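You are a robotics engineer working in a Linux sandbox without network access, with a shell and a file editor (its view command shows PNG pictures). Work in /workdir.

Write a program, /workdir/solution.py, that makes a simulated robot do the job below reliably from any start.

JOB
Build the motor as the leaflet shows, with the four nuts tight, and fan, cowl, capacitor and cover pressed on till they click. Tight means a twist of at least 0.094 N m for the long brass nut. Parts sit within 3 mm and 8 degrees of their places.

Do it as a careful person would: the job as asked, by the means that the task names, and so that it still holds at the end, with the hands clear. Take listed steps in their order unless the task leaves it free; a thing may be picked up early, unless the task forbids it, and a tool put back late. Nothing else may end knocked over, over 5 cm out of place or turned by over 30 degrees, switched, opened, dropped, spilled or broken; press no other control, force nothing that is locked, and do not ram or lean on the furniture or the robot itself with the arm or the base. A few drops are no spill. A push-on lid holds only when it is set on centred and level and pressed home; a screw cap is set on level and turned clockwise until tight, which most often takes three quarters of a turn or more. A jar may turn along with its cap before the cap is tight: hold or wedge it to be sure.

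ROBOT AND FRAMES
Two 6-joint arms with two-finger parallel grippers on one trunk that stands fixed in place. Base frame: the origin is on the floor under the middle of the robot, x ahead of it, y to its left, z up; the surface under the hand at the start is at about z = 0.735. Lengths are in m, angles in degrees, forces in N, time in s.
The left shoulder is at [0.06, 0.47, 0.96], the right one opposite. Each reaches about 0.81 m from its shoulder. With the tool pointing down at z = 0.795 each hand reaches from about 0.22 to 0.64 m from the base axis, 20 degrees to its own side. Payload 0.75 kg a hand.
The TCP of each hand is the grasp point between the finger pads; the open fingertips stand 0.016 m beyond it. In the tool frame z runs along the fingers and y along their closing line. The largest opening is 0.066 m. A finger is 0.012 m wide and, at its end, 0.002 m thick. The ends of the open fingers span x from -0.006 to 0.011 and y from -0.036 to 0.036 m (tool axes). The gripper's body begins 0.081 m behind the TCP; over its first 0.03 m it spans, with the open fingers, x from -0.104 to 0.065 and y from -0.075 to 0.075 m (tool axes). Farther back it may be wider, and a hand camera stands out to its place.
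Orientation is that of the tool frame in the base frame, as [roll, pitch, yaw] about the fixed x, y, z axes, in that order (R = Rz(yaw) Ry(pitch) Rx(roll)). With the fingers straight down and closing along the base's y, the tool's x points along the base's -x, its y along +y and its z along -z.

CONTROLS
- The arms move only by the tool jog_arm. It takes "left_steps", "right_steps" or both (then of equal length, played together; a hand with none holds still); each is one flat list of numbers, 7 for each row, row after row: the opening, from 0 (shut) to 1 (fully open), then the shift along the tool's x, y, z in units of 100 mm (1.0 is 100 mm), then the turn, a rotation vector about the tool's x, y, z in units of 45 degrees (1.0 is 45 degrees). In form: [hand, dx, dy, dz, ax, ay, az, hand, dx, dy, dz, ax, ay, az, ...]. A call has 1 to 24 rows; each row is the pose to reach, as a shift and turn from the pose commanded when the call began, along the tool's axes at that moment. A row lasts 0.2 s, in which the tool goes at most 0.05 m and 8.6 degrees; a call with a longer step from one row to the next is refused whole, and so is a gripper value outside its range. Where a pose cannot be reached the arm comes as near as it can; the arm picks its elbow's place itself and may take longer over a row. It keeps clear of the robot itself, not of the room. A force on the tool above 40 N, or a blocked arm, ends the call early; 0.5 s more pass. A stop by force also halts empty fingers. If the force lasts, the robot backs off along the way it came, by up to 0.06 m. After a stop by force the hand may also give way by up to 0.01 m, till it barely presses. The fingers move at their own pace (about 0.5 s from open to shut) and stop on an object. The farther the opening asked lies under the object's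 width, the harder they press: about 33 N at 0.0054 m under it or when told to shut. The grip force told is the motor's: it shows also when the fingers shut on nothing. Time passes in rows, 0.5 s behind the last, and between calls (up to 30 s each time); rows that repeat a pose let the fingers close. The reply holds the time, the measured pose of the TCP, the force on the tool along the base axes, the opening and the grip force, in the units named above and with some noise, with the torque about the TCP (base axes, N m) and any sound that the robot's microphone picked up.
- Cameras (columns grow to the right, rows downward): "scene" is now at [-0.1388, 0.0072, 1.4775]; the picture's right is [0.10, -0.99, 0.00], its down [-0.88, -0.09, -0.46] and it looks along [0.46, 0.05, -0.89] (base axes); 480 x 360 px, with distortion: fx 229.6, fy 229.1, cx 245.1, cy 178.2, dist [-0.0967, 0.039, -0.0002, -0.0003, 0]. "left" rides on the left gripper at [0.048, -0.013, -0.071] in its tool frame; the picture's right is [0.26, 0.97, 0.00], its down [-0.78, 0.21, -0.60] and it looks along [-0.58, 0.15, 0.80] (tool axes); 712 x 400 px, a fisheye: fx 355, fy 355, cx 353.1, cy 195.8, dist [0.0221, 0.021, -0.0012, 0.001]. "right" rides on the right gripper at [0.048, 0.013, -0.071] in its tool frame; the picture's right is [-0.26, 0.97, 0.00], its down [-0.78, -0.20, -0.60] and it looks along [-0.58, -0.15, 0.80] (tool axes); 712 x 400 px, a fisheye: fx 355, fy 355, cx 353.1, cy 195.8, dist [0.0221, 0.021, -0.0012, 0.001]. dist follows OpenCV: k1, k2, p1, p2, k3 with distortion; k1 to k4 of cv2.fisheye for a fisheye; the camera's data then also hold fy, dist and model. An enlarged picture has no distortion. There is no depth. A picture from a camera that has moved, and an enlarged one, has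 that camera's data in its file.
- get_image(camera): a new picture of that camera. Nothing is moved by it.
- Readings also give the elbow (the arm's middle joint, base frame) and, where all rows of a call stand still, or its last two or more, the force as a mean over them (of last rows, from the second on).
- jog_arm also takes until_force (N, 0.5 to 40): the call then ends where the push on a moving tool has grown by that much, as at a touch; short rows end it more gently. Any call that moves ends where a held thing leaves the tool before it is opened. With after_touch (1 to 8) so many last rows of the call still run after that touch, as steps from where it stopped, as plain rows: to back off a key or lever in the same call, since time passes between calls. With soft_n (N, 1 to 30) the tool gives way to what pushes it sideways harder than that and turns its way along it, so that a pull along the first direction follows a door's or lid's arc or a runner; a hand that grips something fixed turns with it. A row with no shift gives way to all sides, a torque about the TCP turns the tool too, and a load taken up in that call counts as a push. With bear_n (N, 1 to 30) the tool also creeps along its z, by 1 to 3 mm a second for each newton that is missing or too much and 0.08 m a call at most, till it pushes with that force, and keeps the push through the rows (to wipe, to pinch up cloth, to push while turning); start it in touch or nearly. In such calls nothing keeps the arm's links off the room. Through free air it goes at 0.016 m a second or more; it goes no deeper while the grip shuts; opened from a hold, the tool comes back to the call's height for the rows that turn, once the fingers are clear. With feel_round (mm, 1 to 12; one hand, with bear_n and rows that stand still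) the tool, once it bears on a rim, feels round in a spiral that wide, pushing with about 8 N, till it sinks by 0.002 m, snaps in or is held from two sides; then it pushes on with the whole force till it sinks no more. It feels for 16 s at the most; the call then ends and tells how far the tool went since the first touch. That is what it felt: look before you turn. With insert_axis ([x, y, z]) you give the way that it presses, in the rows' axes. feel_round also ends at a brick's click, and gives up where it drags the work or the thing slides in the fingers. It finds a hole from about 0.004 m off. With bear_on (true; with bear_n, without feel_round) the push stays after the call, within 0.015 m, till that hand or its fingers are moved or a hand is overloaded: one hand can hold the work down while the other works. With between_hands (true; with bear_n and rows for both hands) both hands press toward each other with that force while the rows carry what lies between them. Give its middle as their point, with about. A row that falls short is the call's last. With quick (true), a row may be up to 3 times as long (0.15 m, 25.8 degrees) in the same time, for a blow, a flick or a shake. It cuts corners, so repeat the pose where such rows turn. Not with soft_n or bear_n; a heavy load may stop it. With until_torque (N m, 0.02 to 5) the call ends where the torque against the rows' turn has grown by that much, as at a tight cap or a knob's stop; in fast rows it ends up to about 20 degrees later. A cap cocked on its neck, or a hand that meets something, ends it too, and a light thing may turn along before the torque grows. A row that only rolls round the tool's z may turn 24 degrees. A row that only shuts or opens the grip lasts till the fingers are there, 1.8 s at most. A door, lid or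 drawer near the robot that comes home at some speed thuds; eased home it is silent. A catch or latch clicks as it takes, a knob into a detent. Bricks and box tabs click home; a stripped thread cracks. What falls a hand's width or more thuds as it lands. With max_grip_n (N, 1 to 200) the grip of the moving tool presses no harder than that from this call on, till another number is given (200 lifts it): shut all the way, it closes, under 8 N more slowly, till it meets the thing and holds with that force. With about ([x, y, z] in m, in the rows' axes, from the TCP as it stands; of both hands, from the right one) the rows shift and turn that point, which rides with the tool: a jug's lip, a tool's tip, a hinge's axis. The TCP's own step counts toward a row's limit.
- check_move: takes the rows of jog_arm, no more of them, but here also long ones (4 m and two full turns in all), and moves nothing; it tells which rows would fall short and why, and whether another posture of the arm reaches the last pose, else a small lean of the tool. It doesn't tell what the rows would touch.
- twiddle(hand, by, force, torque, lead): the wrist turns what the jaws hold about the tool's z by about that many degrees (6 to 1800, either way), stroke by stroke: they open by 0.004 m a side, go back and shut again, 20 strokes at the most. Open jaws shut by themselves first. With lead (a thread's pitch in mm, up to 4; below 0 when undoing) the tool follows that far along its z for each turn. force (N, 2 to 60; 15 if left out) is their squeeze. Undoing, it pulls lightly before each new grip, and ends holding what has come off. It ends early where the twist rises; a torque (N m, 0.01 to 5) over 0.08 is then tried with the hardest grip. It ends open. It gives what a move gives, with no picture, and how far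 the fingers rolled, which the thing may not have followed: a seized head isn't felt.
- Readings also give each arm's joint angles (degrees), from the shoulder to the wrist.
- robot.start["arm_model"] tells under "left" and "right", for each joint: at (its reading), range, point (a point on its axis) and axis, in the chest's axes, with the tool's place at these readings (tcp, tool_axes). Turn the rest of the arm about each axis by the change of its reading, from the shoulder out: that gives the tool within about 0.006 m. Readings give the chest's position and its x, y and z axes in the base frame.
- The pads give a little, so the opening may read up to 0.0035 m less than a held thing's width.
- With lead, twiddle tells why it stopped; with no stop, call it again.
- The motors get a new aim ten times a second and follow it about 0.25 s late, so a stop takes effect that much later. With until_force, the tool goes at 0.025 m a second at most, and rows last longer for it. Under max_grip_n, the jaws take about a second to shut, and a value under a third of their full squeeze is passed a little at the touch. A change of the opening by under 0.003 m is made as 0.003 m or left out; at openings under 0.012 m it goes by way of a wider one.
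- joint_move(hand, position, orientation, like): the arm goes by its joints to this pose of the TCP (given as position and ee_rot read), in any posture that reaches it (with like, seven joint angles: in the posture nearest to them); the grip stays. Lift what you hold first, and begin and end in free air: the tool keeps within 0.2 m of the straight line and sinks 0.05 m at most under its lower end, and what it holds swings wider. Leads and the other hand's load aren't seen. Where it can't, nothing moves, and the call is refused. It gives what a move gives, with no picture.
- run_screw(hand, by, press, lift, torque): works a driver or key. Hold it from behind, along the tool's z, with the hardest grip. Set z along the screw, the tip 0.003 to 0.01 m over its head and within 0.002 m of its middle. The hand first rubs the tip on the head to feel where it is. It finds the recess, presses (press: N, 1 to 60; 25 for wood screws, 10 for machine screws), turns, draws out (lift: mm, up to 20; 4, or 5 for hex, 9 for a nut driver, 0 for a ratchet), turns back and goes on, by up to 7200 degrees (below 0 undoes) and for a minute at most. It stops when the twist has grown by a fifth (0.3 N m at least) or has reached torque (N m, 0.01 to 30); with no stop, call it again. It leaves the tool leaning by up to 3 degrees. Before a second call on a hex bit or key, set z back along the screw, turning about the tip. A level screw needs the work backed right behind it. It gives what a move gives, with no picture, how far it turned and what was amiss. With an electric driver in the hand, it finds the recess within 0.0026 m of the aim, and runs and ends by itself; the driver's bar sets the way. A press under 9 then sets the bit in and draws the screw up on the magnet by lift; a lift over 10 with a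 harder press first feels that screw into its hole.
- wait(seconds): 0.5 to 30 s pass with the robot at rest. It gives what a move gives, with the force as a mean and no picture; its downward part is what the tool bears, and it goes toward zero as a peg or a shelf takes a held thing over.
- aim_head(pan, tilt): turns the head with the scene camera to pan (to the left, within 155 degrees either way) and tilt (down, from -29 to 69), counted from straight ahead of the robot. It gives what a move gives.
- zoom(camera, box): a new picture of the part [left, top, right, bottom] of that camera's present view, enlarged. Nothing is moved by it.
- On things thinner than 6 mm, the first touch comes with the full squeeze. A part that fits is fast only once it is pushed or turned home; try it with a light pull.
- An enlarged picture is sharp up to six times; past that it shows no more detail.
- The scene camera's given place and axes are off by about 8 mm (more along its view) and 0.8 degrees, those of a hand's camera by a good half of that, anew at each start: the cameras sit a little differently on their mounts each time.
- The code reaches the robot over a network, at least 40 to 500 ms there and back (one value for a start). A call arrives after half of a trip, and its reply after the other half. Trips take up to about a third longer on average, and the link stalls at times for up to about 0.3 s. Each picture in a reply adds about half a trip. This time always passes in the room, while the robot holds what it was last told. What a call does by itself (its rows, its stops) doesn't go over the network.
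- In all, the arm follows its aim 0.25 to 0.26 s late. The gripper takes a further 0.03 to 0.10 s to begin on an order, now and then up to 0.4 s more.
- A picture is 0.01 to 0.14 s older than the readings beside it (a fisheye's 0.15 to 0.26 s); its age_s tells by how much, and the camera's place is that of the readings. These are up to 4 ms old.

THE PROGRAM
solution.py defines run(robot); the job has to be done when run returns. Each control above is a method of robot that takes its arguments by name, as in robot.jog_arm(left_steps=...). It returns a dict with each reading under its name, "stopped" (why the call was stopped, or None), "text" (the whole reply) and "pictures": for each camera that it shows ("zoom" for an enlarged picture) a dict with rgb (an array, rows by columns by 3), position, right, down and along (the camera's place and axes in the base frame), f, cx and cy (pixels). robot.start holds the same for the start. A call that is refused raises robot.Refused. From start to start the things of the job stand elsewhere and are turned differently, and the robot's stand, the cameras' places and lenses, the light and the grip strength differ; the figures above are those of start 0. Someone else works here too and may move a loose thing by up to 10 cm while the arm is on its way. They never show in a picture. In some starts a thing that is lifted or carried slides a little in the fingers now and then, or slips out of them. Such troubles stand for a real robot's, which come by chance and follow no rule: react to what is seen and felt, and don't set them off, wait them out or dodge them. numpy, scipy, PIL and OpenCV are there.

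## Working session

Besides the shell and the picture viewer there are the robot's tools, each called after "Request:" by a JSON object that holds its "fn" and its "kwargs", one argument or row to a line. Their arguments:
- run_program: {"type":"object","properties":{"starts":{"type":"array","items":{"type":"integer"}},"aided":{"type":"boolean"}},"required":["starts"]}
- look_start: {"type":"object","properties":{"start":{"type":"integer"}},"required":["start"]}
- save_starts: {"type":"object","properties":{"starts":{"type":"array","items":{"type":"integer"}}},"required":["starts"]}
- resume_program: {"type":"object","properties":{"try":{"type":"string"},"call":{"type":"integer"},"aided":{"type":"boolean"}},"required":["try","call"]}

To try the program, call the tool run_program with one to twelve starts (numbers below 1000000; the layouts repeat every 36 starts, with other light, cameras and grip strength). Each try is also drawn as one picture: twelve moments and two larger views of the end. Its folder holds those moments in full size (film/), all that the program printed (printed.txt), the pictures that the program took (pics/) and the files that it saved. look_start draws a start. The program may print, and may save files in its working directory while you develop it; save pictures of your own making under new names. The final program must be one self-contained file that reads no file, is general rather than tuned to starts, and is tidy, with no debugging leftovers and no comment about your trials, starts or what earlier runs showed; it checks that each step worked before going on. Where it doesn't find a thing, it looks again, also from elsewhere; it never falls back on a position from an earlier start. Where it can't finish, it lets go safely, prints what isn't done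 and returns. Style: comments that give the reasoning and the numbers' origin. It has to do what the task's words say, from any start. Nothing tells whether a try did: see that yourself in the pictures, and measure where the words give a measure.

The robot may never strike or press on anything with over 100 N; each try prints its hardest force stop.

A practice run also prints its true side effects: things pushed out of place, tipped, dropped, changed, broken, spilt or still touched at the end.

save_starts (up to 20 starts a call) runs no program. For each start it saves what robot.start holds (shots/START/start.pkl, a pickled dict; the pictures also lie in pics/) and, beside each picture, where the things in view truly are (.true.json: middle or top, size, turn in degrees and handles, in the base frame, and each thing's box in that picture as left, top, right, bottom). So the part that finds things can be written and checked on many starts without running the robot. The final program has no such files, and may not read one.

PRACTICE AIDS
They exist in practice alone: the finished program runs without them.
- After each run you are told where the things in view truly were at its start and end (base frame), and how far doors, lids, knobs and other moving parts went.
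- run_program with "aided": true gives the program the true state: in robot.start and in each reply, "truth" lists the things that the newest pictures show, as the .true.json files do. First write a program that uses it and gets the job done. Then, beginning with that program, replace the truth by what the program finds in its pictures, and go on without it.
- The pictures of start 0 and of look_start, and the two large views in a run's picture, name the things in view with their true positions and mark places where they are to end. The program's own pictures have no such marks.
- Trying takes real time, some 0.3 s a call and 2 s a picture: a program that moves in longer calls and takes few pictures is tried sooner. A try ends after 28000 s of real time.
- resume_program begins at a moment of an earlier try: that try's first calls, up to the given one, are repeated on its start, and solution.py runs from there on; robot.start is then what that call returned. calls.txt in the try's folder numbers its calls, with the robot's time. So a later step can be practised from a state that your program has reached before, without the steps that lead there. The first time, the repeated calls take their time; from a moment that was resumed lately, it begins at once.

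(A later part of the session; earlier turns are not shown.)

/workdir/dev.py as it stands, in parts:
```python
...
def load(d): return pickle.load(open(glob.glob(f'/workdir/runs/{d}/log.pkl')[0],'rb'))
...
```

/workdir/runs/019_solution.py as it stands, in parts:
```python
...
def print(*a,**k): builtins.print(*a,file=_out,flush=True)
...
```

```bash
cd /workdir; sed -n 1,325p src/m4_arm.py | sed -n 95,260p; for s in 75 44 51 52 54; do ls runs/025_start$s/pics | tail -2; done
```

```text
    # A joint stays put until its command is this far ahead (half the dead band, measured by reversing it).
    PLAY = np.array([0.30, 0.72, 0.42, 0.08, 0.09, 0.22]) * DEG
    # N m per radian, from the readings of force and of the joints' give: under a load, and when pressing on something.
    STIFFNESS = np.array([43, 140, 170, 60, 70, 10])
    FIRMNESS = np.array([43, 270, 230, 90, 100, 13])
    # Just inside the ranges that robot.start["arm_model"] gives.
    RANGE = np.array([[-174, -103, 14, -174, 0, -174], [174, 69.9, 177, 174, 125, 174]]) * DEG
    JAWS = 0.066  # the largest opening

    def __init__(self, link, side):
        self.link, self.side, self.geometry = link, side, None
        self.aim, self.way, self.opening = self.q, np.zeros(6), 1.0
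        self.in_step = False  # whether `aim` is exactly what the robot was last told
        self.offset = np.zeros(3)  # what the last fine approach had to add to its command
        self.lens = View(link.robot.start["pictures"][side])
        self.given_eye = inverse(self.read) @ self.lens.given
        self.eye = self.given_eye  # the camera's true pose in the tool frame
        self.load, self.plan = None, None  # the part in the fingers, and what is to be done with it
        self.held, self.gripped = None, 0.0  # its pose in the tool frame, and the jaws' width on it

    def reading(self, name):
        return self.link.readings[f"{self.side}_{name}"]

    @property
    def read(self):
        """The tool's pose as the robot reads it, in the robot's frame."""
        R = Rotation.from_euler("xyz", self.reading("ee_rot"), degrees=True).as_matrix()
        return pose(self.reading("position"), R)

    @property
    def q(self):
        return joints_for(self.side, self.read, np.inf)

    @property
    def tool(self):
        return self.geometry.tool(self.q)

    @property
    def width(self):
        return self.reading("gripper_width")

    @property
    def borne(self):
        """The upward force on the tool."""
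        return self.reading("contact_force")[2]

    def sag(self, q, weight=None):
        """The middle of each joint's dead band: how far gravity pulls it from its command (fitted to readings)."""
        weight = (self.load.kind.weight if self.load else 0) if weight is None else weight
        upper, fore = np.sin(q[1] + CRANK), np.sin(q[1] + q[2])
        J, R = jacobian(self.side, q), forward(self.side, q)[:3, :3]
        hand, housing = (-np.cross(J[3:].T, R[:, k])[:, 2] for k in (2, 0))
        own = (np.array([0, 0.97 * upper + 0.52 * fore, 0.62 * fore, 0, 0, 0])
               + hand * [0, 0.07, 0.13, 0.31, 0.35, 0] + housing * [0, 0, 0, -0.12, 0, 0.53])
        return own * DEG - weight * J[2] / self.STIFFNESS

    def jump(self, q):
        """Go to joint angles by the robot's own move, after which the command is known exactly."""
        T = forward(self.side, q)
        angles = Rotation.from_matrix(T[:3, :3]).as_euler("xyz", degrees=True)
        self.link.call("joint_move", hand=self.side, position=T[:3, 3].tolist(), orientation=angles.tolist(),
                       like=list(self.reading("joint angles")))
        self.aim, self.in_step = q, True

    def drive(self, aims, openings=None, **options):
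        """Command the joints through `aims`, in rows that keep under jog_arm's limits of 0.05 m and 8.6 degrees."""
        path, jaws = [self.aim], [self.opening]
        for aim, opening in zip(np.clip(aims, *self.RANGE), openings or [self.opening] * len(aims)):
            step = difference(forward(self.side, aim), forward(self.side, path[-1]))
            parts = 1 + int(max(np.linalg.norm(step[:3]) / 0.046, np.linalg.norm(step[3:]) / (8.4 * DEG)))
            path += list(np.linspace(path[-1], aim, parts + 1)[1:])
            jaws += [opening] * parts
        while len(path) > 1:
            back = inverse(forward(self.side, path[0]))
            steps = [difference(back @ forward(self.side, aim), np.eye(4)) for aim in path[1:25]]
            rows = [float(x) for opening, step in zip(jaws[1:], steps)
                    for x in (opening, *step[:3] / 0.1, *step[3:] / (45 * DEG))]
            reply = self.link.call("jog_arm", **{self.side + "_steps": rows}, **options)
            stop = reply["stopped"]
            if not stop and "out of reach" in reply["text"]:
                self.in_step = False
                stop = "out of reach" if np.abs(self.q - path[len(steps)]).max() > 4 * DEG else None
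            if stop:
                # The command is now the pose at the stop, from which the arm has sagged till friction held it.
                sag = self.sag(self.q)
                self.aim = self.q - sag + np.clip(sag, -self.PLAY, self.PLAY)
                self.way, self.in_step = np.zeros(6), False
                if "left the tool" not in stop:
                    raise Trouble(f"the {self.side} arm was stopped: {stop}")
                # This is also said of a part that only slid, or that settles after it was let go: the jaws will tell.
                row = min([int(number) for number in re.findall(r"row (\d+)", stop)] + [len(steps)])
                return self.drive(path[row:], jaws[row:], **options)
            path, jaws = path[len(steps):], jaws[len(steps):]
            self.aim, self.opening = path[0], jaws[0]
            if self.load and self.width < 0.6 * self.gripped - 0.4 * MM:  # the jaws have closed on nothing
                self.lose_load()

    def lose_load(self):
        part, self.load = self.load, None
        part.pose = pose((self.tool @ self.held)[:3, 3] * [1, 1, 0])
        raise Trouble(f"the {part.kind.name} has slipped out of the fingers")

    def aims_for(self, path, before=None):
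        """Commands that lead each joint by its play in the direction that it is to go."""
        aims, before = [], self.q if before is None else before
        for q in path:
            self.way = np.where(np.abs(q - before) > 0.008 * DEG, np.sign(q - before), self.way)
            aims.append(q - self.sag(q) + self.PLAY * self.way)
            before = q
        return aims

    def follow(self, path, hold=0):
        """Move along a list of joint angles."""
        aims = self.aims_for(path)
        self.drive(aims + aims[-1:] * hold)

    def posture(self, T):
        """Joint angles for T; a pose just beyond the arm's reach is drawn in a little."""
        inward = unit(self.geometry.shoulder - apply(T, [0, 0, -WRIST_TO_TCP]))
        for nearer in np.arange(0, 13, 2) * MM:
            q = self.geometry.joints(shifted(T, nearer * inward))
            if q is not None and q[2] > 19 * DEG:
                return q
        raise Trouble(f"out of the {self.side} arm's reach")

    def swing(self, q, hold=0):
        """Go to joint angles `q`, slowly at both ends, so that the arm neither flings its load nor overshoots."""
        start = self.q
        poses = [forward(self.side, a) for a in np.linspace(start, q, 6)]
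        steps = np.array([difference(a, b) for a, b in zip(poses[1:], poses)])
        rows = 2 + int(1.3 * max(np.linalg.norm(steps[:, :3], axis=1).sum() / 0.046,
                                 np.linalg.norm(steps[:, 3:], axis=1).sum() / (8.2 * DEG)))
        self.follow([start + (q - start) * share for share in eased(rows)], hold)

    def glide(self, T, step=15 * MM, hold=0):
        """Go to T along a straight line, in rows of about `step` metres."""
        start = self.tool
        way = difference(T, start)
        rows = 1 + int(max(np.linalg.norm(way[:3]) / step, np.linalg.norm(way[3:]) / (5 * DEG)))
        self.follow([self.posture(blend(start, T, share)) for share in eased(rows)], hold)

    def run_along(self, T, way, stations):
        """Pass through T shifted by each of `stations` (mm) along `way`; the hand is meant to be at the first."""
        path = [self.posture(shifted(T, self.offset + station * MM * way)) for station in stations]
        # A joint that hardly moves gets little lead, or it would be pulled along.
        self.way = np.tanh((path[-1] - path[0]) / abs(stations[-1] - stations[0]) / (0.006 * DEG))
        self.drive([q - self.sag(q) + self.PLAY * self.way for q in path[1:]])

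    def close_in(self, T, point, way=UP, within=0.6 * MM, depth_counts=0.0):
        """Bring `point` (tool frame) to where it is with the tool at T, coming from the direction `way`.

        Small corrections from rest drown in the joints' friction. So the hand comes on a slight slant that keeps
        every big joint going one way, learns its offset on the first half, and starts over if it ends too far off.
        """
        target = apply(T, point)
        aside = np.cross(UP, unit((target - self.geometry.shoulder) * [1, 1, 0]))
        across = unit(np.cross(aside, way))
        hither = 1 if (apply(self.tool, point) - target) @ aside > 0 else -1
        slants = [way + 0.11 * (aside * hither + k * across) for k in (0, 1, -1)]
        end, starts = self.posture(T), [self.posture(shifted(T, 12 * MM * slant)) for slant in slants]
        slant = slants[np.argmax([min(2 * abs(q - end)[1], abs(q - end)[2], 0.9 * DEG) for q in starts])]
        self.offset = np.zeros(3)
        for attempt in range(4):
            self.glide(shifted(T, self.offset + 26 * MM * slant), 10 * MM)
            self.run_along(T, slant, (26, 22.5, 19.5, 17, 15, 14))
            first = apply(self.tool, point) - target - 14 * MM * slant
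596_zoom.json
596_zoom.png
694_zoom.json
694_zoom.png
374_zoom.json
374_zoom.png
999_zoom.json
999_zoom.png
593_zoom.json
593_zoom.png
```

```bash
cd /workdir; sed -n 255,325p src/m4_arm.py; for s in 75 44 51 52 54; do ls runs/025_start$s/ runs/025_start$s/film | tr '\n' ' '; echo; done; grep -n "" runs/025_start52/calls.txt | tail -60 | cut -c1-200
```

```text
        slant = slants[np.argmax([min(2 * abs(q - end)[1], abs(q - end)[2], 0.9 * DEG) for q in starts])]
        self.offset = np.zeros(3)
        for attempt in range(4):
            self.glide(shifted(T, self.offset + 26 * MM * slant), 10 * MM)
            self.run_along(T, slant, (26, 22.5, 19.5, 17, 15, 14))
            first = apply(self.tool, point) - target - 14 * MM * slant
            if attempt == 0:
                self.offset -= 0.6 * first
            self.run_along(T, slant, (14, 11, 8.5, 6, 4, 2.3, 1, 0))
            miss = apply(self.tool, point) - target
            self.link.robot.note("close_in", first=first, miss=miss, axes=np.array([aside, across, way]), slant=slant, q=self.q, side=self.side, attempt=attempt, offset=self.offset.copy())  # DEV
            if miss @ way > 7 * MM:
                self.glide(shifted(T, 26 * MM * slant), 10 * MM)
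                raise Trouble(f"something is in the {self.side} hand's way")
            if np.linalg.norm(miss - (1 - depth_counts) * (miss @ way) * way) < within * (1 + attempt / 3):
                return
            self.offset -= 0.5 * miss

    def bear(self, point, force):
        """Command the joints so far past their angles that `point` (tool frame) presses down with `force` newtons."""
        q = self.q
        J, lever = jacobian(self.side, q), forward(self.side, q)[:3, :3] @ point
        torque = -force * (J[2] + np.cross(J[3:].T, lever)[:, 2])
        self.way = np.clip(torque / self.FIRMNESS / self.PLAY, -1, 1)
        aim = q - self.sag(q, 0) + torque / self.FIRMNESS + self.PLAY * self.way
        self.drive(list(np.linspace(self.aim, aim, 4)[1:]) + [aim])

    def set_jaws(self, width, **options):
        self.drive([self.aim], [float(np.clip(width / self.JAWS, 0, 1))], **options)

    def look(self, at=None, size=0.05):
        """A picture from the hand camera: all of it, or an enlarged square of `size` metres about a point."""
        box = None
        if at is not None:  # enlarged six times at most, as a picture stays sharp no farther
            lens, (height, width) = self.lens, self.lens.rgb.shape[:2]
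            lens.camera = self.tool @ self.eye
            half = float(np.clip(size * lens.pixels_per_metre(at) / 2, width / 12, height / 2 - 1))
            middle = np.clip(lens.project(at)[0], half, [width - half, height - half])
            box = [*(middle - half), *(middle + half)]
        view = View(self.link.picture(self.side, box))
        view.q = joints_for(self.side, view.given @ inverse(self.given_eye), np.inf)
        view.tool = self.geometry.tool(view.q)
        view.camera = view.tool @ self.eye
        view.blockers = [(hand_solids(self.width), view.tool)]
        return view

    def find_fingers(self):
        """Measure how the camera sits on the hand, by the fingers at two openings; returns whether they showed."""
        self.link.call("wait", seconds=0.5)
        items = []
        for width in (self.JAWS, 0.6 * self.JAWS):
            self.set_jaws(width)
            self.link.call("wait", seconds=0.5)
            view = View(self.link.picture(self.side, [180, 40, 530, 390]))
            view.camera = self.given_eye = inverse(self.read) @ view.given
            items.append((view, fingers(self.width)))
        self.set_jaws(self.JAWS)
        for view, _ in items:
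            view.camera = self.given_eye
        guesses = [pose(self.given_eye[:3, 2] * depth * MM) for depth in range(-12, 13, 2)]
        T, _ = seek(*items[0], guesses, 12 * MM, 0.5 * MM, level=False)
        reaches = np.array([2, 1.5, 1, 0.6, 0.4, 0.4]) * MM
        T, agree = fit(items, T, np.repeat([10 * MM, 0.4 * DEG], 3), reaches, np.eye(4))
        self.eye = inverse(T) @ self.given_eye
        return agree > 0.7


def eased(rows):
    """Shares of a way for each of so many rows: a slow start and a slow end."""
    t = np.arange(1, rows + 1) / rows
    return t - 0.3 * np.sin(2 * np.pi * t) / (2 * np.pi) - 0.25 * np.sin(4 * np.pi * t) / (4 * np.pi)
runs/025_start75/: calls.txt film film.png pics printed.txt solution.py  runs/025_start75/film: 00_0s.png 01_32s.png 02_71s.png 03_114s.png 04_177s.png 05_253s.png 06_367s.png 07_518s.png 08_722s.png 09_850s.png 10_999s.png 11_1156s.png 
runs/025_start44/: calls.txt film film.png pics printed.txt solution.py  runs/025_start44/film: 00_0s.png 01_29s.png 02_68s.png 03_123s.png 04_183s.png 05_258s.png 06_360s.png 07_499s.png 08_692s.png 09_809s.png 10_949s.png 11_1098s.png 
runs/025_start51/: calls.txt film film.png pics printed.txt solution.py  runs/025_start51/film: 00_0s.png 01_17s.png 02_44s.png 03_70s.png 04_119s.png 05_149s.png 06_199s.png 07_248s.png 08_308s.png 09_395s.png 10_504s.png 11_619s.png 
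runs/025_start52/: calls.txt film film.png pics printed.txt solution.py  runs/025_start52/film: 00_0s.png 01_48s.png 02_157s.png 03_249s.png 04_485s.png 05_744s.png 06_1020s.png 07_1258s.png 08_1721s.png 09_2122s.png 10_2760s.png 11_2905s.png 
runs/025_start54/: calls.txt film film.png pics printed.txt solution.py  runs/025_start54/film: 00_0s.png 01_32s.png 02_79s.png 03_135s.png 04_220s.png 05_314s.png 06_490s.png 07_699s.png 08_877s.png 09_1029s.png 10_1285s.png 11_1498s.png 
1465:1465 2761.4 s jog_arm
1466:1466 2762.3 s jog_arm
1467:1467 2763.9 s jog_arm
1468:1468 2766.0 s jog_arm
1469:1469 2767.1 s jog_arm
1470:1470 2770.4 s jog_arm
1471:1471 2774.9 s jog_arm
1472:1472 2775.9 s jog_arm
1473:1473 2776.1 s zoom
1474:1474 2776.3 s zoom
1475:1475 2776.5 s zoom
1476:1476 2776.7 s zoom
1477:1477 2776.9 s zoom
1478:1478 2777.1 s zoom
1479:1479 2777.3 s zoom
1480:1480 2777.5 s zoom
1481:1481 2783.3 s jog_arm
1482:1482 2783.4 s zoom
1483:1483 2789.8 s jog_arm
1484:1484 2792.3 s jog_arm
1485:1485 2794.1 s jog_arm
1486:1486 2794.2 s zoom
1487:1487 2813.7 s jog_arm
1488:1488 2819.7 s jog_arm
1489:1489 2821.7 s jog_arm
1490:1490 2824.2 s jog_arm
1491:1491 2826.4 s jog_arm
1492:1492 2828.1 s jog_arm
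1493:1493 2828.9 s jog_arm
1494:1494 2830.5 s jog_arm
1495:1495 2832.6 s jog_arm
1496:1496 2833.7 s jog_arm
1497:1497 2836.9 s jog_arm
1498:1498 2841.5 s jog_arm
1499:1499 2842.3 s jog_arm
1500:1500 2842.4 s zoom
1501:1501 2842.6 s zoom
1502:1502 2842.8 s zoom
1503:1503 2843.0 s zoom
1504:1504 2843.2 s zoom
1505:1505 2843.4 s zoom
1506:1506 2843.6 s zoom
1507:1507 2843.8 s zoom
1508:1508 2849.9 s jog_arm
1509:1509 2850.1 s zoom
1510:1510 2856.5 s jog_arm
1511:1511 2856.6 s zoom
1512:1512 2875.8 s jog_arm
1513:1513 2881.9 s jog_arm
1514:1514 2884.1 s jog_arm
1515:1515 2886.5 s jog_arm
1516:1516 2889.0 s jog_arm
1517:1517 2890.6 s jog_arm
1518:1518 2891.4 s jog_arm
1519:1519 2893.1 s jog_arm
1520:1520 2895.2 s jog_arm
1521:1521 2896.2 s jog_arm
1522:1522 2899.5 s jog_arm
1523:1523 2904.0 s jog_arm
1524:1524 2905.1 s jog_arm
```

```bash
cd /workdir; cat src/m3_shapes.py
```

```text
# ---------------------------------------------------------------- the hand, the kit and its tray
# All sizes (mm) and colours are measured on enlarged pictures of the things. A model has only the edges that show well.

def fingers(width):
    """Both fingers in the tool frame, `width` (m) apart. Only the three sharp outlines of each are edges."""
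    shape, h = Shape(), width / MM / 2
    for s in (1, -1):
        shape.line((8.5, s * h, 16), (-1.25, s * h, 16), 10)
        shape.line((-1.25, s * h, 16), (-15.7, s * (h + 3.95), -24), 20)
        shape.line((8.5, s * (h + 2.1), 16), (14.5, s * (h + 15.2), -14), 20)
    return shape


def hand_solids(width):
    """What of a hand can hide things: the rail, the housing beside it and the fingers."""
    shape = Shape().prism(rectangle(28, 75, 0), -111, -81).prism(rectangle(38, 24, 0, (-66, 0)), -135, -84)
    h = width / 2
    for s in (1, -1):
        # Each face as a normal and a point on it: inner, outer, the two flanks, tip, root.
        faces = [((0, -s, -0.099), (0, s * h, 16 * MM)), ((0, s, 0.437), (0, s * (h + 2.1 * MM), 16 * MM)),
                 ((1, 0, 0.2), (8.5 * MM, 0, 16 * MM)), ((-1, 0, 0.361), (-1.25 * MM, 0, 16 * MM)),
                 ((0, 0, 1), (0, 0, 16 * MM)), ((0, 0, -1), (0, 0, -60 * MM))]
        shape.hulls.append(np.array([[*unit(n), unit(n) @ p] for n, p in faces]))
    return shape


# On the motor base: the tie rods' offset in x and y, the heights of their tips, of the flange and of the bearing seat;
# the place and height of the capacitor's cup and of the terminal box.
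ROD, ROD_TOP, FLANGE_TOP, SEAT_TOP = 28.0, 131.9, 41.65, 51.2
CUP, CUP_TOP, BOX, BOX_TOP = (0, 72.0), 27.85, (0, -72.0), 33.5


def motor_base():
    shape = Shape().rounded_block(50, 95, 0, 8.1, 2.25, count=20).tube(0, 28, 0, 34)
    shape.loop(rectangle(36.85, 36.85, FLANGE_TOP), 14).loop(rectangle(36.85, 36.85, 34), 10)
    shape.prism(rectangle(36.85, 36.85, 0), 34, FLANGE_TOP)
    for x, y, _ in rectangle(ROD, ROD, 0):
        shape.wall(2.9, FLANGE_TOP + 2, ROD_TOP - 2, (x, y), 14).ring(2, ROD_TOP, (x, y), 10)
        shape.tube(0, 2.9, FLANGE_TOP, ROD_TOP - 1, (x, y))
    for x, y, _ in rectangle(40.05, 84.6, 0):  # bolt heads
        shape.ring(3.75, 11.05, (x, y), 10)
    shape.ring(25.4, 46.75).ring(23.6, 46.75).tube(23.6, 25.4, FLANGE_TOP, 46.75)  # spigot
    shape.ring(16.3, SEAT_TOP).ring(13.1, SEAT_TOP).tube(13.1, 16.3, FLANGE_TOP, SEAT_TOP).ring(6.5, 41.75, count=20)
    shape.ring(15.85, CUP_TOP, CUP, 24).ring(13.8, CUP_TOP, CUP, 24).wall(15.85, 8.1, CUP_TOP, CUP, 5)
    shape.tube(13.8, 15.85, 8.1, CUP_TOP, CUP)
    shape.loop(rectangle(24.95, 18.7, BOX_TOP, BOX)).loop(rectangle(22.4, 16.2, BOX_TOP, BOX), 6)
    return shape.prism(rectangle(24.95, 18.7, 0, BOX), 8.1, BOX_TOP)


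BASE = motor_base()


def hexagon(z):
    return [(7.45 * np.cos(a), 7.45 * np.sin(a), z) for a in np.radians(np.arange(0, 360, 60))]


def nut_shape():
    shape = Shape().prism(hexagon(0), 0, 18)
    for z in (0, 18):
        shape.loop(hexagon(z), 5).ring(3.35, z, count=18)
    for a, b in zip(hexagon(0), hexagon(18)):
        shape.line(a, b, 7)
    return shape


def rotor_shape():
    shape = Shape().ring(3.75, 127, count=20).ring(5, 125.8, count=20)
    shape.wall(5, 88, 125, count=20).wall(5, 2, 32, count=12).ring(6.9, 85.6, count=20).ring(8.4, 82, count=20)
    shape.ring(14.25, 81.8).ring(14.4, 38.7).wall(15.4, 44, 77, count=16)
    return shape.tube(0, 5, 1, 125.8).tube(0, 14.25, 38.7, 81.8).tube(0, 15.4, 43.3, 77.3)


def shield_shape():
    shape = Shape().ring(5.9, 24, count=24).ring(25.6, 24).ring(26.6, 23.1).ring(29.9, 16).ring(29.9, 10.3)
    shape.wall(26.6, 16, 23, count=3).tube(5.9, 26.6, 3, 23.1).tube(5.9, 29.9, 10.3, 16).tube(5.9, 16.3, 0, 24)
    for x, y, _ in rectangle(ROD, ROD, 0):
        shape.ring(8, 16, (x, y), 20).ring(3.55, 16, (x, y), 14).ring(8, 10.3, (x, y), 20)
        shape.tube(3.55, 8, 10.3, 16, (x, y))
    return shape


def fan_shape():
    shape = Shape().ring(25, 1.5, count=60).ring(9, 13.1, count=30).ring(8.05, 14.1, count=30)
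    shape.tube(0, 25, 0, 1.5).tube(0, 9, 0, 13.1)
    for R in (rot_z(blade * 40 * DEG) for blade in range(9)):
        for side in (0.9, -0.9):
            shape.line(R @ [10, side, 12.4], R @ [24.8, side, 12.4], 5)
        shape.line(R @ [24.8, 0, 2], R @ [24.8, 0, 12.4], 3)
        shape.prism(np.array(rectangle(7.9, 0.9, 0, (16.9, 0))) @ R.T, 0, 12.4)
    return shape


def cowl_shape():
    shape = Shape().ring(30, 0, count=60).wall(30, 0, 33, count=14).tube(27, 30, 0, 33).tube(0, 30, 31, 33)
    for r in (30, 27, 23.3, 21, 17.8, 15.5, 12.3, 10.1, 6.9):  # the grille
        shape.ring(r, 32.95, count=int(1.5 * r))
    return shape


def spring_shape():
    """A thin ring with three waves."""
    shape, a = Shape().tube(8.6, 12.7, 0.5, 1.5), np.arange(60) * 6 * DEG
    for r, wave in ((12.68, 0.47), (8.58, 0.40)):
        shape.edge(np.c_[r * np.cos(a), r * np.sin(a), 1 + wave * np.cos(3 * a)],
                    np.c_[-r * np.sin(a), r * np.cos(a), -3 * wave * np.sin(3 * a)], 0)
    return shape


def bearing_shape():
    shape = Shape().ring(12.75, 8, count=50).ring(11.05, 8, count=50).ring(7.07, 8).ring(5.85, 8, count=30)
    shape.ring(5.15, 7.25, count=30).ring(12.9, 0.6, count=50).wall(12.9, 1, 7.5, count=5)
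    return shape.tube(5.15, 12.9, 0.6, 7.9)


def stator_shape():
    shape = Shape().ring(30, 72, count=70).ring(28, 72).ring(27, 71, count=60).ring(30, 0, count=70).ring(17.2, 56)
    return shape.wall(30, 0, 72, count=24).tube(27, 30, 0, 71).tube(17.2, 27, 14, 56)


def washer_shape():
    return Shape().ring(7.35, 2).ring(3.55, 2, count=30).ring(7.5, 0.2).tube(3.55, 7.4, 0.2, 2)


def slinger_shape():
    shape = Shape().ring(10, 5, count=50).ring(5.9, 5, count=30).ring(5.05, 4.3, count=30).ring(10, 0.1, count=50)
    return shape.wall(10, 0, 5, count=3).tube(5.05, 10, 0.1, 5)


def capacitor_shape():
    shape = Shape().ring(10.95, 52.3).ring(12.5, 50.9).ring(12.5, 40).ring(12.5, 30.1).ring(12.5, 1.5)
    return shape.wall(12.5, 2, 50, count=20).tube(0, 12.5, 1.5, 50.9)


def cover_shape():
    shape = Shape().rounded_block(24.9, 18.9, 6.4, 16.4, 1.2, count=14).loop(rectangle(21.3, 15.3, 0.3), 8)
    return shape.prism(rectangle(21.3, 15.3, 0), 0.3, 6.4)


# Colours as the logarithms of red and of blue over green, less those of the tray's wood (which takes out a
# camera's colour cast); then a tolerance, and the least share of a part's picture that has the colour.
GREY, TEAL, BLACK = (-0.135, 0.265, 0.05, 0.14), (-0.64, 0.19, 0.15, 0.2), (-0.16, 0.33, 0.08, 0.4)
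BRASS, GOLD, ORANGE = (0.22, -0.66, 0.2, 0.2), (0.05, -0.35, 0.1, 0.15), (0.5, -0.5, 0.15, 0.2)
BLUE_BAND = (-0.37, 0.82, 0.17, 0.04)


class Kind:
    """A kind of part, its frame at the middle of its foot.

    `fold`: its symmetry about z (0 if round). `grip`: the height of the fingertips when they hold it; if it is
    `flat`, that of their lower corners. `holds`: the ways to take it, each as the hand's heading (degrees, None
    for any), the width between the pads and how far ahead of the axis they touch. `squeeze`: the grip force, less
    for thin and hollow parts. `weight`: as the force reading gives it, where it matters. `lies`: it can rest on its
    side. Sizes are given in mm.
    """

    def __init__(self, name, shape, colour, radius, height, grip, holds,
                 fold=0, flat=False, squeeze=200, weight=0.0, lies=False):
        self.name, self.shape, self.colour, self.holds, self.fold = name, shape, colour, holds, fold
        self.flat, self.squeeze, self.weight, self.lies = flat, squeeze, weight, lies
        self.radius, self.height, self.grip = radius * MM, height * MM, grip * MM
        self.middle, self.size = np.array([0, 0, self.height / 2]), np.hypot(self.radius, self.height / 2)
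        round_ = np.arange(0, 360, 22.5) * DEG
        self.hull = np.vstack([shape.edges[shape.edges[:, 6] == 0, :3], shape.outline((0, 0, 1))[0]]
                              + [np.c_[x + r * np.cos(round_), y + r * np.sin(round_), np.full(16, z)]
                                 for x, y, _, r, low, high in shape.tubes for z in (low, high)])


SPRING = Kind("wave spring", spring_shape(), GOLD, 13, 2, -1.5, [(None, 25.4, 0)], fold=3, flat=True, squeeze=12)
BEARING = Kind("bearing", bearing_shape(), GREY, 13, 8, 4.8, [(None, 25.8, 0)], flat=True)
STATOR = Kind("stator", stator_shape(), TEAL, 30, 72, 62, [(None, 60, 0)], weight=4.3, lies=True)
ROTOR = Kind("rotor", rotor_shape(), GREY, 15.5, 127, 112, [(None, 10, 0)], weight=2.2, lies=True)
SHIELD = Kind("top end shield", shield_shape(), GREY, 47.6, 24, 18.5, [(None, 53.2, 0)], fold=4, flat=True)
WASHER = Kind("washer", washer_shape(), GREY, 7.5, 2, -3, [(None, 15, 0)], flat=True, squeeze=12)
NUT = Kind("nut", nut_shape(), BRASS, 7.5, 18, 11.5, [(0, 12.9, 0)], fold=6, lies=True)
SLINGER = Kind("slinger ring", slinger_shape(), ORANGE, 10, 5, 1.5, [(None, 20, 0)], flat=True, squeeze=12)
FAN = Kind("fan", fan_shape(), GREY, 25, 14, 5, [(None, 50, 0)], fold=9, flat=True, squeeze=20)
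COWL = Kind("cowl", cowl_shape(), TEAL, 30, 33, 24, [(None, 60, 0)], squeeze=20, lies=True)
CAPACITOR = Kind("capacitor", capacitor_shape(), BLUE_BAND, 12.5, 52.3, 40, [(None, 25, 0)], squeeze=20, lies=True)
COVER = Kind("cover", cover_shape(), BLACK, 31, 16.4, 9.5, [(0, 37.8, 0), (90, 49.8, 0)], fold=2, flat=True, squeeze=20)
# How many there are of each, the big ones first.
KIT = {STATOR: 1, COWL: 1, COVER: 1, SHIELD: 1, FAN: 1, ROTOR: 1, CAPACITOR: 1,
       NUT: 4, BEARING: 2, SLINGER: 1, SPRING: 1, WASHER: 4}


class Part:
    """A part as far as it is known: its kind, its pose and whether it is on the motor."""

    def __init__(self, kind, T):
        self.kind, self.pose, self.fitted = kind, T, False

    @property
    def middle(self):
        return apply(self.pose, self.kind.middle)


# The kit's tray, 12 mm thick, with the motor base in its middle: its corners (mm), the table's top and front edge, and
# the leaflet's foot. The holders for the rings and the rotor are part of the tray; what is on them has to be seen.
TRAY, TABLE, TABLE_FRONT, LEAFLET = ((-175, -440), (155, 440)), -12 * MM, -230 * MM, 218 * MM
NESTS = [(SPRING, (-125, 160, 8)), (BEARING, (-125, 220, 6)), (BEARING, (-125, 280, 6)), (SLINGER, (85, 280, 6))]
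NESTS += [(WASHER, (-130, -150 - 48 * k, 8)) for k in range(4)]
ROTOR_STAND = (-26, 277)


def fixtures():
    shape = Shape().tube(5.4, 19, 0, 34.6, ROTOR_STAND)
    for kind, (x, y, z) in NESTS:
        if kind in (SPRING, WASHER):
            shape.prism(rectangle(kind.radius / MM + 6, 0.42 * kind.radius / MM, 0, (x, y)), 0, z)
        else:
            shape.tube(0, 6, 0, z, (x, y))
    for y in (435, -435):  # handles
        shape.prism(rectangle(72, 10, 0, (-10, y)), 0, 40)
    return shape


FIXTURES = fixtures()
# The tray's solid ends a little under its top, so that it hides nothing that lies on it.
TRAY_SHAPE = Shape().loop(rectangle(165, 440, 0, (-10, 0)), 60).prism(rectangle(163, 438, 0, (-10, 0)), -12, -1.5)
```

View /workdir/runs/025_start54/film/11_1498s.png

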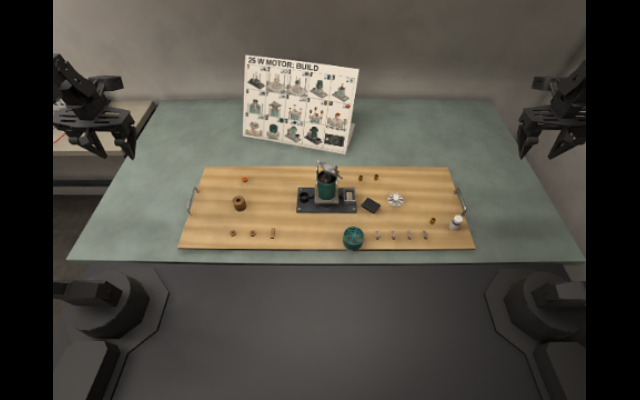

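View /workdir/runs/025_start75/film/11_1156s.png

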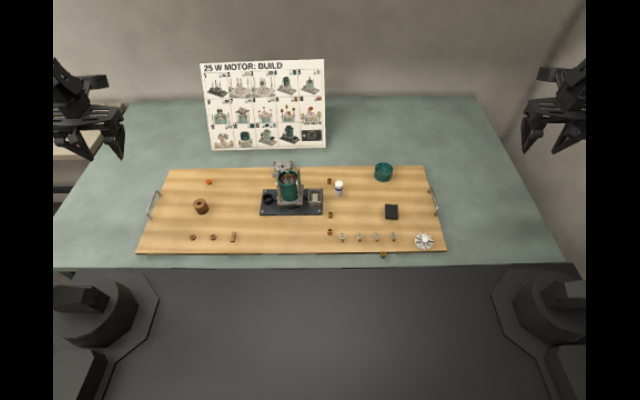

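View /workdir/runs/025_start51/film/11_619s.png

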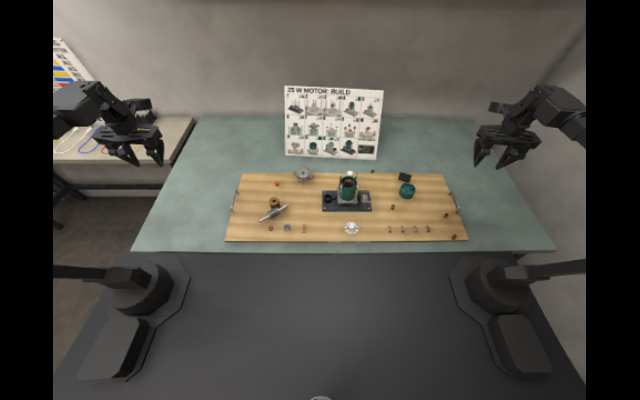

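```bash
cd /workdir; cat mont.py; for s in 75 44 51 52 54; do echo == $s; python3 - <<E
import json,glob,os
fs=sorted(glob.glob('runs/025_start$s/pics/*.json'), key=lambda f:int(os.path.basename(f).split('_')[0]))
print(len(fs)); print(json.load(open(fs[-1])).keys())
E
done
```

```text
import sys,cv2,numpy as np
def mont(ims,out,cols=2,w=None,labels=None):
    ims=[cv2.imread(i) if isinstance(i,str) else i for i in ims]
    if w: ims=[cv2.resize(i,(w,int(round(i.shape[0]*w/i.shape[1]))),interpolation=cv2.INTER_AREA if w<i.shape[1] else cv2.INTER_CUBIC) for i in ims]
    W=max(i.shape[1] for i in ims); rows=[]
    for r in range(0,len(ims),cols):
        grp=ims[r:r+cols]; H=max(i.shape[0] for i in grp); row=np.zeros((H,W*cols,3),np.uint8)
        for k,i in enumerate(grp):
            row[:i.shape[0],k*W:k*W+i.shape[1]]=i
            if labels: cv2.putText(row,str(labels[r+k]),(k*W+4,18),0,0.55,(0,255,255),2)
        rows.append(row)
    cv2.imwrite(out,np.vstack(rows))
if __name__=='__main__':
    import glob
    d=sys.argv[1]; cols=int(sys.argv[2]); w=int(sys.argv[3])
    fs=[sorted(glob.glob(f'{d}/pics/{int(n):03d}_*.png'))[0] for n in sys.argv[4:]]
    mont(fs,'tmp/m.png',cols,w,sys.argv[4:])
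== 75
215
dict_keys(['position', 'right', 'down', 'along', 'f', 'cx', 'cy', 'age_s'])
== 44
244
dict_keys(['position', 'right', 'down', 'along', 'f', 'cx', 'cy', 'age_s'])
== 51
155
dict_keys(['position', 'right', 'down', 'along', 'f', 'cx', 'cy', 'age_s'])
== 52
378
dict_keys(['position', 'right', 'down', 'along', 'f', 'cx', 'cy', 'age_s'])
== 54
220
dict_keys(['position', 'right', 'down', 'along', 'f', 'cx', 'cy', 'age_s'])
```

```bash
cd /workdir; cat > tmp/pl.py <<'E'
import json,glob,os,sys,numpy as np
s=sys.argv[1]; t0=float(sys.argv[2]); t1=float(sys.argv[3])
calls={int(l.split()[0]):(float(l.split()[1]),l.split()[3]) for l in open(f'runs/025_start{s}/calls.txt') if l[0].isdigit()}
pc=[k for k in sorted(calls) if calls[k][1] in('zoom','get_image')]
fs=sorted(glob.glob(f'runs/025_start{s}/pics/*.json'), key=lambda f:int(os.path.basename(f).split('_')[0]))
print(len(pc),len(fs))
for f in fs:
    n=int(os.path.basename(f).split('_')[0]); j=json.load(open(f))
    if n in calls and t0<=calls[n][0]<=t1: print(os.path.basename(f),calls[n],np.round(j['position'],3),round(j['f']))
E
python3 tmp/pl.py 51 290 410; python3 tmp/pl.py 54 485 620; python3 tmp/pl.py 75 384 520
```

```text
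152 155
182_zoom.json (292.9, 'jog_arm') [ 0.315 -0.022  0.902] 567
186_zoom.json (296.1, 'zoom') [ 0.43  -0.167  1.021] 600
190_zoom.json (306.5, 'jog_arm') [ 0.431 -0.169  0.951] 569
191_zoom.json (306.6, 'zoom') [0.491 0.144 0.981] 1562
199_zoom.json (317.5, 'jog_arm') [ 0.43  -0.168  0.925] 571
200_zoom.json (318.6, 'wait') [0.491 0.143 0.981] 1610
207_zoom.json (327.6, 'zoom') [ 0.43  -0.168  0.924] 571
208_zoom.json (327.7, 'zoom') [0.491 0.142 0.981] 1597
216_zoom.json (345.3, 'zoom') [ 0.432 -0.167  0.94 ] 686
217_zoom.json (352.4, 'jog_arm') [0.491 0.142 0.98 ] 1613
222_zoom.json (369.8, 'zoom') [0.421 0.319 0.924] 501
238_zoom.json (405.0, 'jog_arm') [-0.125 -0.     1.491] 930
239_zoom.json (405.1, 'zoom') [-0.125 -0.     1.491] 950
240_zoom.json (405.3, 'zoom') [-0.125 -0.     1.491] 960
241_zoom.json (405.4, 'zoom') [-0.125 -0.     1.491] 944
242_zoom.json (405.6, 'zoom') [-0.125 -0.     1.491] 936
243_zoom.json (405.7, 'zoom') [-0.125 -0.     1.491] 953
244_zoom.json (405.9, 'zoom') [-0.125 -0.     1.491] 962
245_zoom.json (406.0, 'zoom') [-0.125 -0.     1.491] 948
217 220
286_zoom.json (506.0, 'zoom') [0.278 0.232 0.858] 1002
289_zoom.json (513.2, 'jog_arm') [0.391 0.048 0.994] 504
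291_zoom.json (517.2, 'jog_arm') [0.391 0.048 0.994] 998
292_zoom.json (517.4, 'zoom') [ 0.525 -0.226  0.982] 1960
293_zoom.json (520.4, 'jog_arm') [0.391 0.048 0.994] 697
294_zoom.json (523.0, 'jog_arm') [ 0.525 -0.226  0.982] 1180
302_zoom.json (534.5, 'zoom') [0.391 0.049 0.97 ] 1014
303_zoom.json (534.9, 'zoom') [ 0.526 -0.225  0.982] 2002
316_zoom.json (570.3, 'jog_arm') [0.39  0.05  0.949] 1154
317_zoom.json (574.1, 'jog_arm') [ 0.526 -0.224  0.981] 2030
327_zoom.json (617.8, 'zoom') [0.238 0.027 0.875] 568
212 215
240_zoom.json (396.7, 'jog_arm') [0.328 0.463 0.97 ] 515
243_zoom.json (401.2, 'jog_arm') [0.389 0.131 1.085] 780
246_zoom.json (406.0, 'jog_arm') [0.393 0.135 1.024] 513
247_zoom.json (407.0, 'jog_arm') [ 0.495 -0.164  0.969] 1217
252_zoom.json (415.3, 'jog_arm') [0.391 0.136 0.998] 513
253_zoom.json (416.4, 'wait') [ 0.495 -0.163  0.969] 1278
266_zoom.json (429.9, 'zoom') [0.391 0.135 0.979] 617
267_zoom.json (432.8, 'jog_arm') [ 0.496 -0.162  0.969] 1377
273_zoom.json (445.2, 'zoom') [0.27  0.386 0.89 ] 1136
283_zoom.json (477.2, 'jog_arm') [0.272 0.388 0.878] 1009
292_zoom.json (501.5, 'jog_arm') [-0.125  0.     1.491] 1186
293_zoom.json (504.9, 'jog_arm') [-0.125  0.     1.491] 1204
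294_zoom.json (505.0, 'zoom') [-0.125  0.     1.491] 1190
295_zoom.json (509.8, 'jog_arm') [-0.125  0.     1.491] 1164
296_zoom.json (509.8, 'zoom') [-0.125  0.     1.491] 1190
297_zoom.json (509.9, 'zoom') [-0.125  0.     1.491] 1206
298_zoom.json (510.1, 'zoom') [-0.125  0.     1.491] 1194
299_zoom.json (510.2, 'zoom') [-0.125  0.     1.491] 1173
301_zoom.json (510.4, 'zoom') [0.35  0.186 0.909] 902
303_zoom.json (510.6, 'zoom') [0.273 0.347 0.914] 686
306_zoom.json (519.5, 'zoom') [0.268 0.396 0.913] 687
```

```bash
cd /workdir; python3 tmp/pl.py 44 600 860 | awk '{print $1,$2,$4,$5,$6,$7,$8,$9}' | head -90;  python3 tmp/pl.py 52 2399 2520; sed -n 1,100p src/m4_arm.py | sed -n 1,60p
```

```text
241 244      
363_zoom.json (601.4, [ 0.414 -0.029 0.936] 829 
364_zoom.json (603.1, [0.536 0.216 1.049] 1844  
366_zoom.json (605.3, [ 0.414 -0.029 0.932] 826 
367_zoom.json (605.6, [0.536 0.216 1.049] 1828  
371_zoom.json (609.6, [ 0.414 -0.029 0.951] 983 
372_zoom.json (610.7, [0.536 0.215 1.049] 1809  
379_zoom.json (629.0, [ 0.248 -0.185 0.878] 1225 
389_zoom.json (650.0, [ 0.26 -0.185 0.863] 818 
392_zoom.json (656.2, [ 0.371 -0.066 0.987] 510 
395_zoom.json (660.1, [ 0.371 -0.066 0.987] 832 
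396_zoom.json (663.0, [0.546 0.25 0.998] 1958  
400_zoom.json (666.6, [ 0.372 -0.066 0.96 ] 824
401_zoom.json (668.7, [0.546 0.25 0.999] 2007  
405_zoom.json (673.9, [ 0.372 -0.066 0.962] 836 
406_zoom.json (674.1, [0.546 0.249 0.999] 2005  
410_zoom.json (679.0, [ 0.372 -0.066 0.961] 828 
411_zoom.json (679.2, [0.546 0.249 0.998] 2010  
413_zoom.json (681.0, [ 0.373 -0.066 0.958] 824 
414_zoom.json (682.7, [0.546 0.249 0.998] 2015  
418_zoom.json (689.8, [ 0.372 -0.066 0.98 ] 1069
419_zoom.json (689.9, [0.546 0.248 0.998] 2020  
424_zoom.json (694.5, [ 0.406 -0.262 0.856] 1217 
431_zoom.json (700.1, [ 0.385 -0.263 0.845] 796 
434_zoom.json (714.1, [ 0.404 -0.048 0.966] 420 
437_zoom.json (721.0, [ 0.404 -0.047 0.966] 809 
438_zoom.json (722.1, [0.445 0.238 1.132] 2030  
439_zoom.json (723.7, [ 0.403 -0.047 0.966] 816 
441_zoom.json (727.8, [ 0.366 -0.019 0.979] 434 
443_zoom.json (730.1, [ 0.366 -0.019 0.979] 828 
444_zoom.json (734.8, [0.522 0.291 1.047] 1960  
451_zoom.json (746.2, [ 0.366 -0.018 0.954] 816 
452_zoom.json (747.5, [0.522 0.292 1.044] 1997  
454_zoom.json (751.2, [ 0.366 -0.017 0.949] 816 
455_zoom.json (751.4, [0.522 0.292 1.044] 2010  
457_zoom.json (753.7, [ 0.365 -0.019 0.974] 816 
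458_zoom.json (753.9, [0.522 0.292 1.044] 1975  
465_zoom.json (759.4, [ 0.364 -0.021 0.948] 813 
466_zoom.json (760.5, [0.523 0.292 1.044] 1997  
469_zoom.json (767.3, [ 0.364 -0.022 0.944] 813 
470_zoom.json (768.8, [0.523 0.292 1.044] 2005  
472_zoom.json (772.2, [ 0.363 -0.021 0.944] 813 
473_zoom.json (772.4, [0.523 0.292 1.044] 2005  
477_zoom.json (777.5, [ 0.363 -0.021 0.964] 1001 
478_zoom.json (777.7, [0.523 0.292 1.044] 2010  
483_zoom.json (784.3, [ 0.395 -0.311 0.862] 1200 
491_zoom.json (792.4, [ 0.377 -0.32 0.848] 787 
493_zoom.json (794.4, [ 0.45 -0.096 0.972] 475 
495_zoom.json (799.6, [ 0.45 -0.096 0.972] 804 
496_zoom.json (801.5, [0.5 0.224 1.093] 1939  
503_zoom.json (814.3, [ 0.451 -0.096 0.948] 809 
504_zoom.json (816.1, [0.501 0.222 1.092] 1851  
506_zoom.json (818.6, [ 0.451 -0.096 0.944] 806 
507_zoom.json (820.1, [0.501 0.222 1.092] 1840  
509_zoom.json (823.1, [ 0.451 -0.096 0.943] 809 
510_zoom.json (824.9, [0.501 0.222 1.092] 1836  
512_zoom.json (826.2, [ 0.45 -0.096 0.969] 803 
513_zoom.json (826.5, [0.501 0.222 1.092] 1908  
514_zoom.json (830.8, [ 0.45 -0.096 0.975] 799 
515_zoom.json (835.1, [ 0.451 -0.096 0.976] 815 
516_zoom.json (836.2, [ 0.451 -0.096 0.977] 814 
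520_zoom.json (837.2, [ 0.438 -0.105 0.95 ] 426
522_zoom.json (837.7, [ 0.438 -0.105 0.949] 816 
523_zoom.json (837.9, [0.391 0.167 1.132] 1911  
524_zoom.json (838.2, [ 0.438 -0.105 0.949] 794 
527_zoom.json (849.9, [ 0.486 -0.111 0.955] 472 
529_zoom.json (853.6, [ 0.487 -0.111 0.955] 804 
530_zoom.json (856.4, [0.345 0.139 1.132] 2048  
375 378
1323_zoom.json (2406.4, 'jog_arm') [0.515 0.204 0.994] 2025
1326_zoom.json (2411.1, 'jog_arm') [ 0.439 -0.092  0.992] 500
1343_zoom.json (2455.4, 'zoom') [ 0.372 -0.357  0.877] 733
1352_zoom.json (2468.3, 'zoom') [ 0.388 -0.487  0.866] 664
1355_zoom.json (2493.9, 'jog_arm') [ 0.439 -0.092  1.011] 567
1358_zoom.json (2500.3, 'jog_arm') [ 0.439 -0.092  1.01 ] 664
1359_zoom.json (2501.2, 'jog_arm') [0.509 0.152 1.026] 1466
1363_zoom.json (2507.9, 'jog_arm') [ 0.44  -0.092  0.986] 659
1364_zoom.json (2510.0, 'jog_arm') [0.509 0.151 1.026] 1470
# ---------------------------------------------------------------- the arms
# All poses from here on are in the bench frame: origin on the motor's axis at the tray's top, axes
# along the motor base's edges.

class Trouble(Exception):
    """A step did not go as planned."""


# A fit to a freak picture can break down numerically; like any other mishap, that is mended by a new look.
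MISHAPS = (Trouble, ArithmeticError, LookupError, ValueError, cv2.error)


class Link:
    """The robot, with its latest readings."""

    def __init__(self, robot):
        self.robot, self.readings = robot, robot.start
        self.clicked = False  # a push fit has been heard to go home, and not to come apart since
        self.thudded = False  # something has been heard to land after a long fall

    def call(self, control, **arguments):
        try:
            reply = getattr(self.robot, control)(**arguments)
        except self.robot.Refused as refusal:
            raise Trouble(f"{control} was refused: {refusal}") from refusal
        if "left_position" in reply:
            self.readings = reply
        heard = reply.get("heard", "")
        self.clicked = "pop" not in heard and (self.clicked or "snap" in heard or "click" in heard)
        self.thudded |= "thud" in heard
        odd = {k: v for k, v in reply.items() if k not in self.robot.start and k != "truth" and not any(w in k for w in ("allow a turn", "it has an f", "mean force", "taken", "stops so far"))}  # DEV
        if odd: print("   !", control, odd)  # DEV
        return reply

    def report(self, news):
        print(f"{self.readings['time_s']:5.0f} s: {news}")

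    def picture(self, camera, box=None):
        if box is None:
            return self.call("get_image", camera=camera)["pictures"][camera]
        return self.call("zoom", camera=camera, box=[int(round(x)) for x in box])["pictures"]["zoom"]


class Geometry:
    """Where a hand truly is for given joint readings.

    The readings are off by a constant for each joint; besides, the arm's foot and the fingers sit a
    little beside their nominal places. These 18 numbers are fitted to views of the motor base.
    """

    # How far each may be off: the joints' zeros, the foot's shift and turn, the fingers' shift and turn.
    SPREAD = np.r_[[3 * DEG] * 6, [15 * MM] * 3, 0.6 * DEG, 0.6 * DEG, 2 * DEG, [1 * MM] * 3, [0.4 * DEG] * 3]

    def __init__(self, side, stand):
        self.side, self.stand, self.fixes = side, stand, []
        self._set(np.zeros(18))

    def _set(self, numbers):
        self.numbers, shoulder = numbers, pose(SHOULDER[self.side])
        self.foot = self.stand @ nudged(shoulder, numbers[6:12]) @ inverse(shoulder)
```

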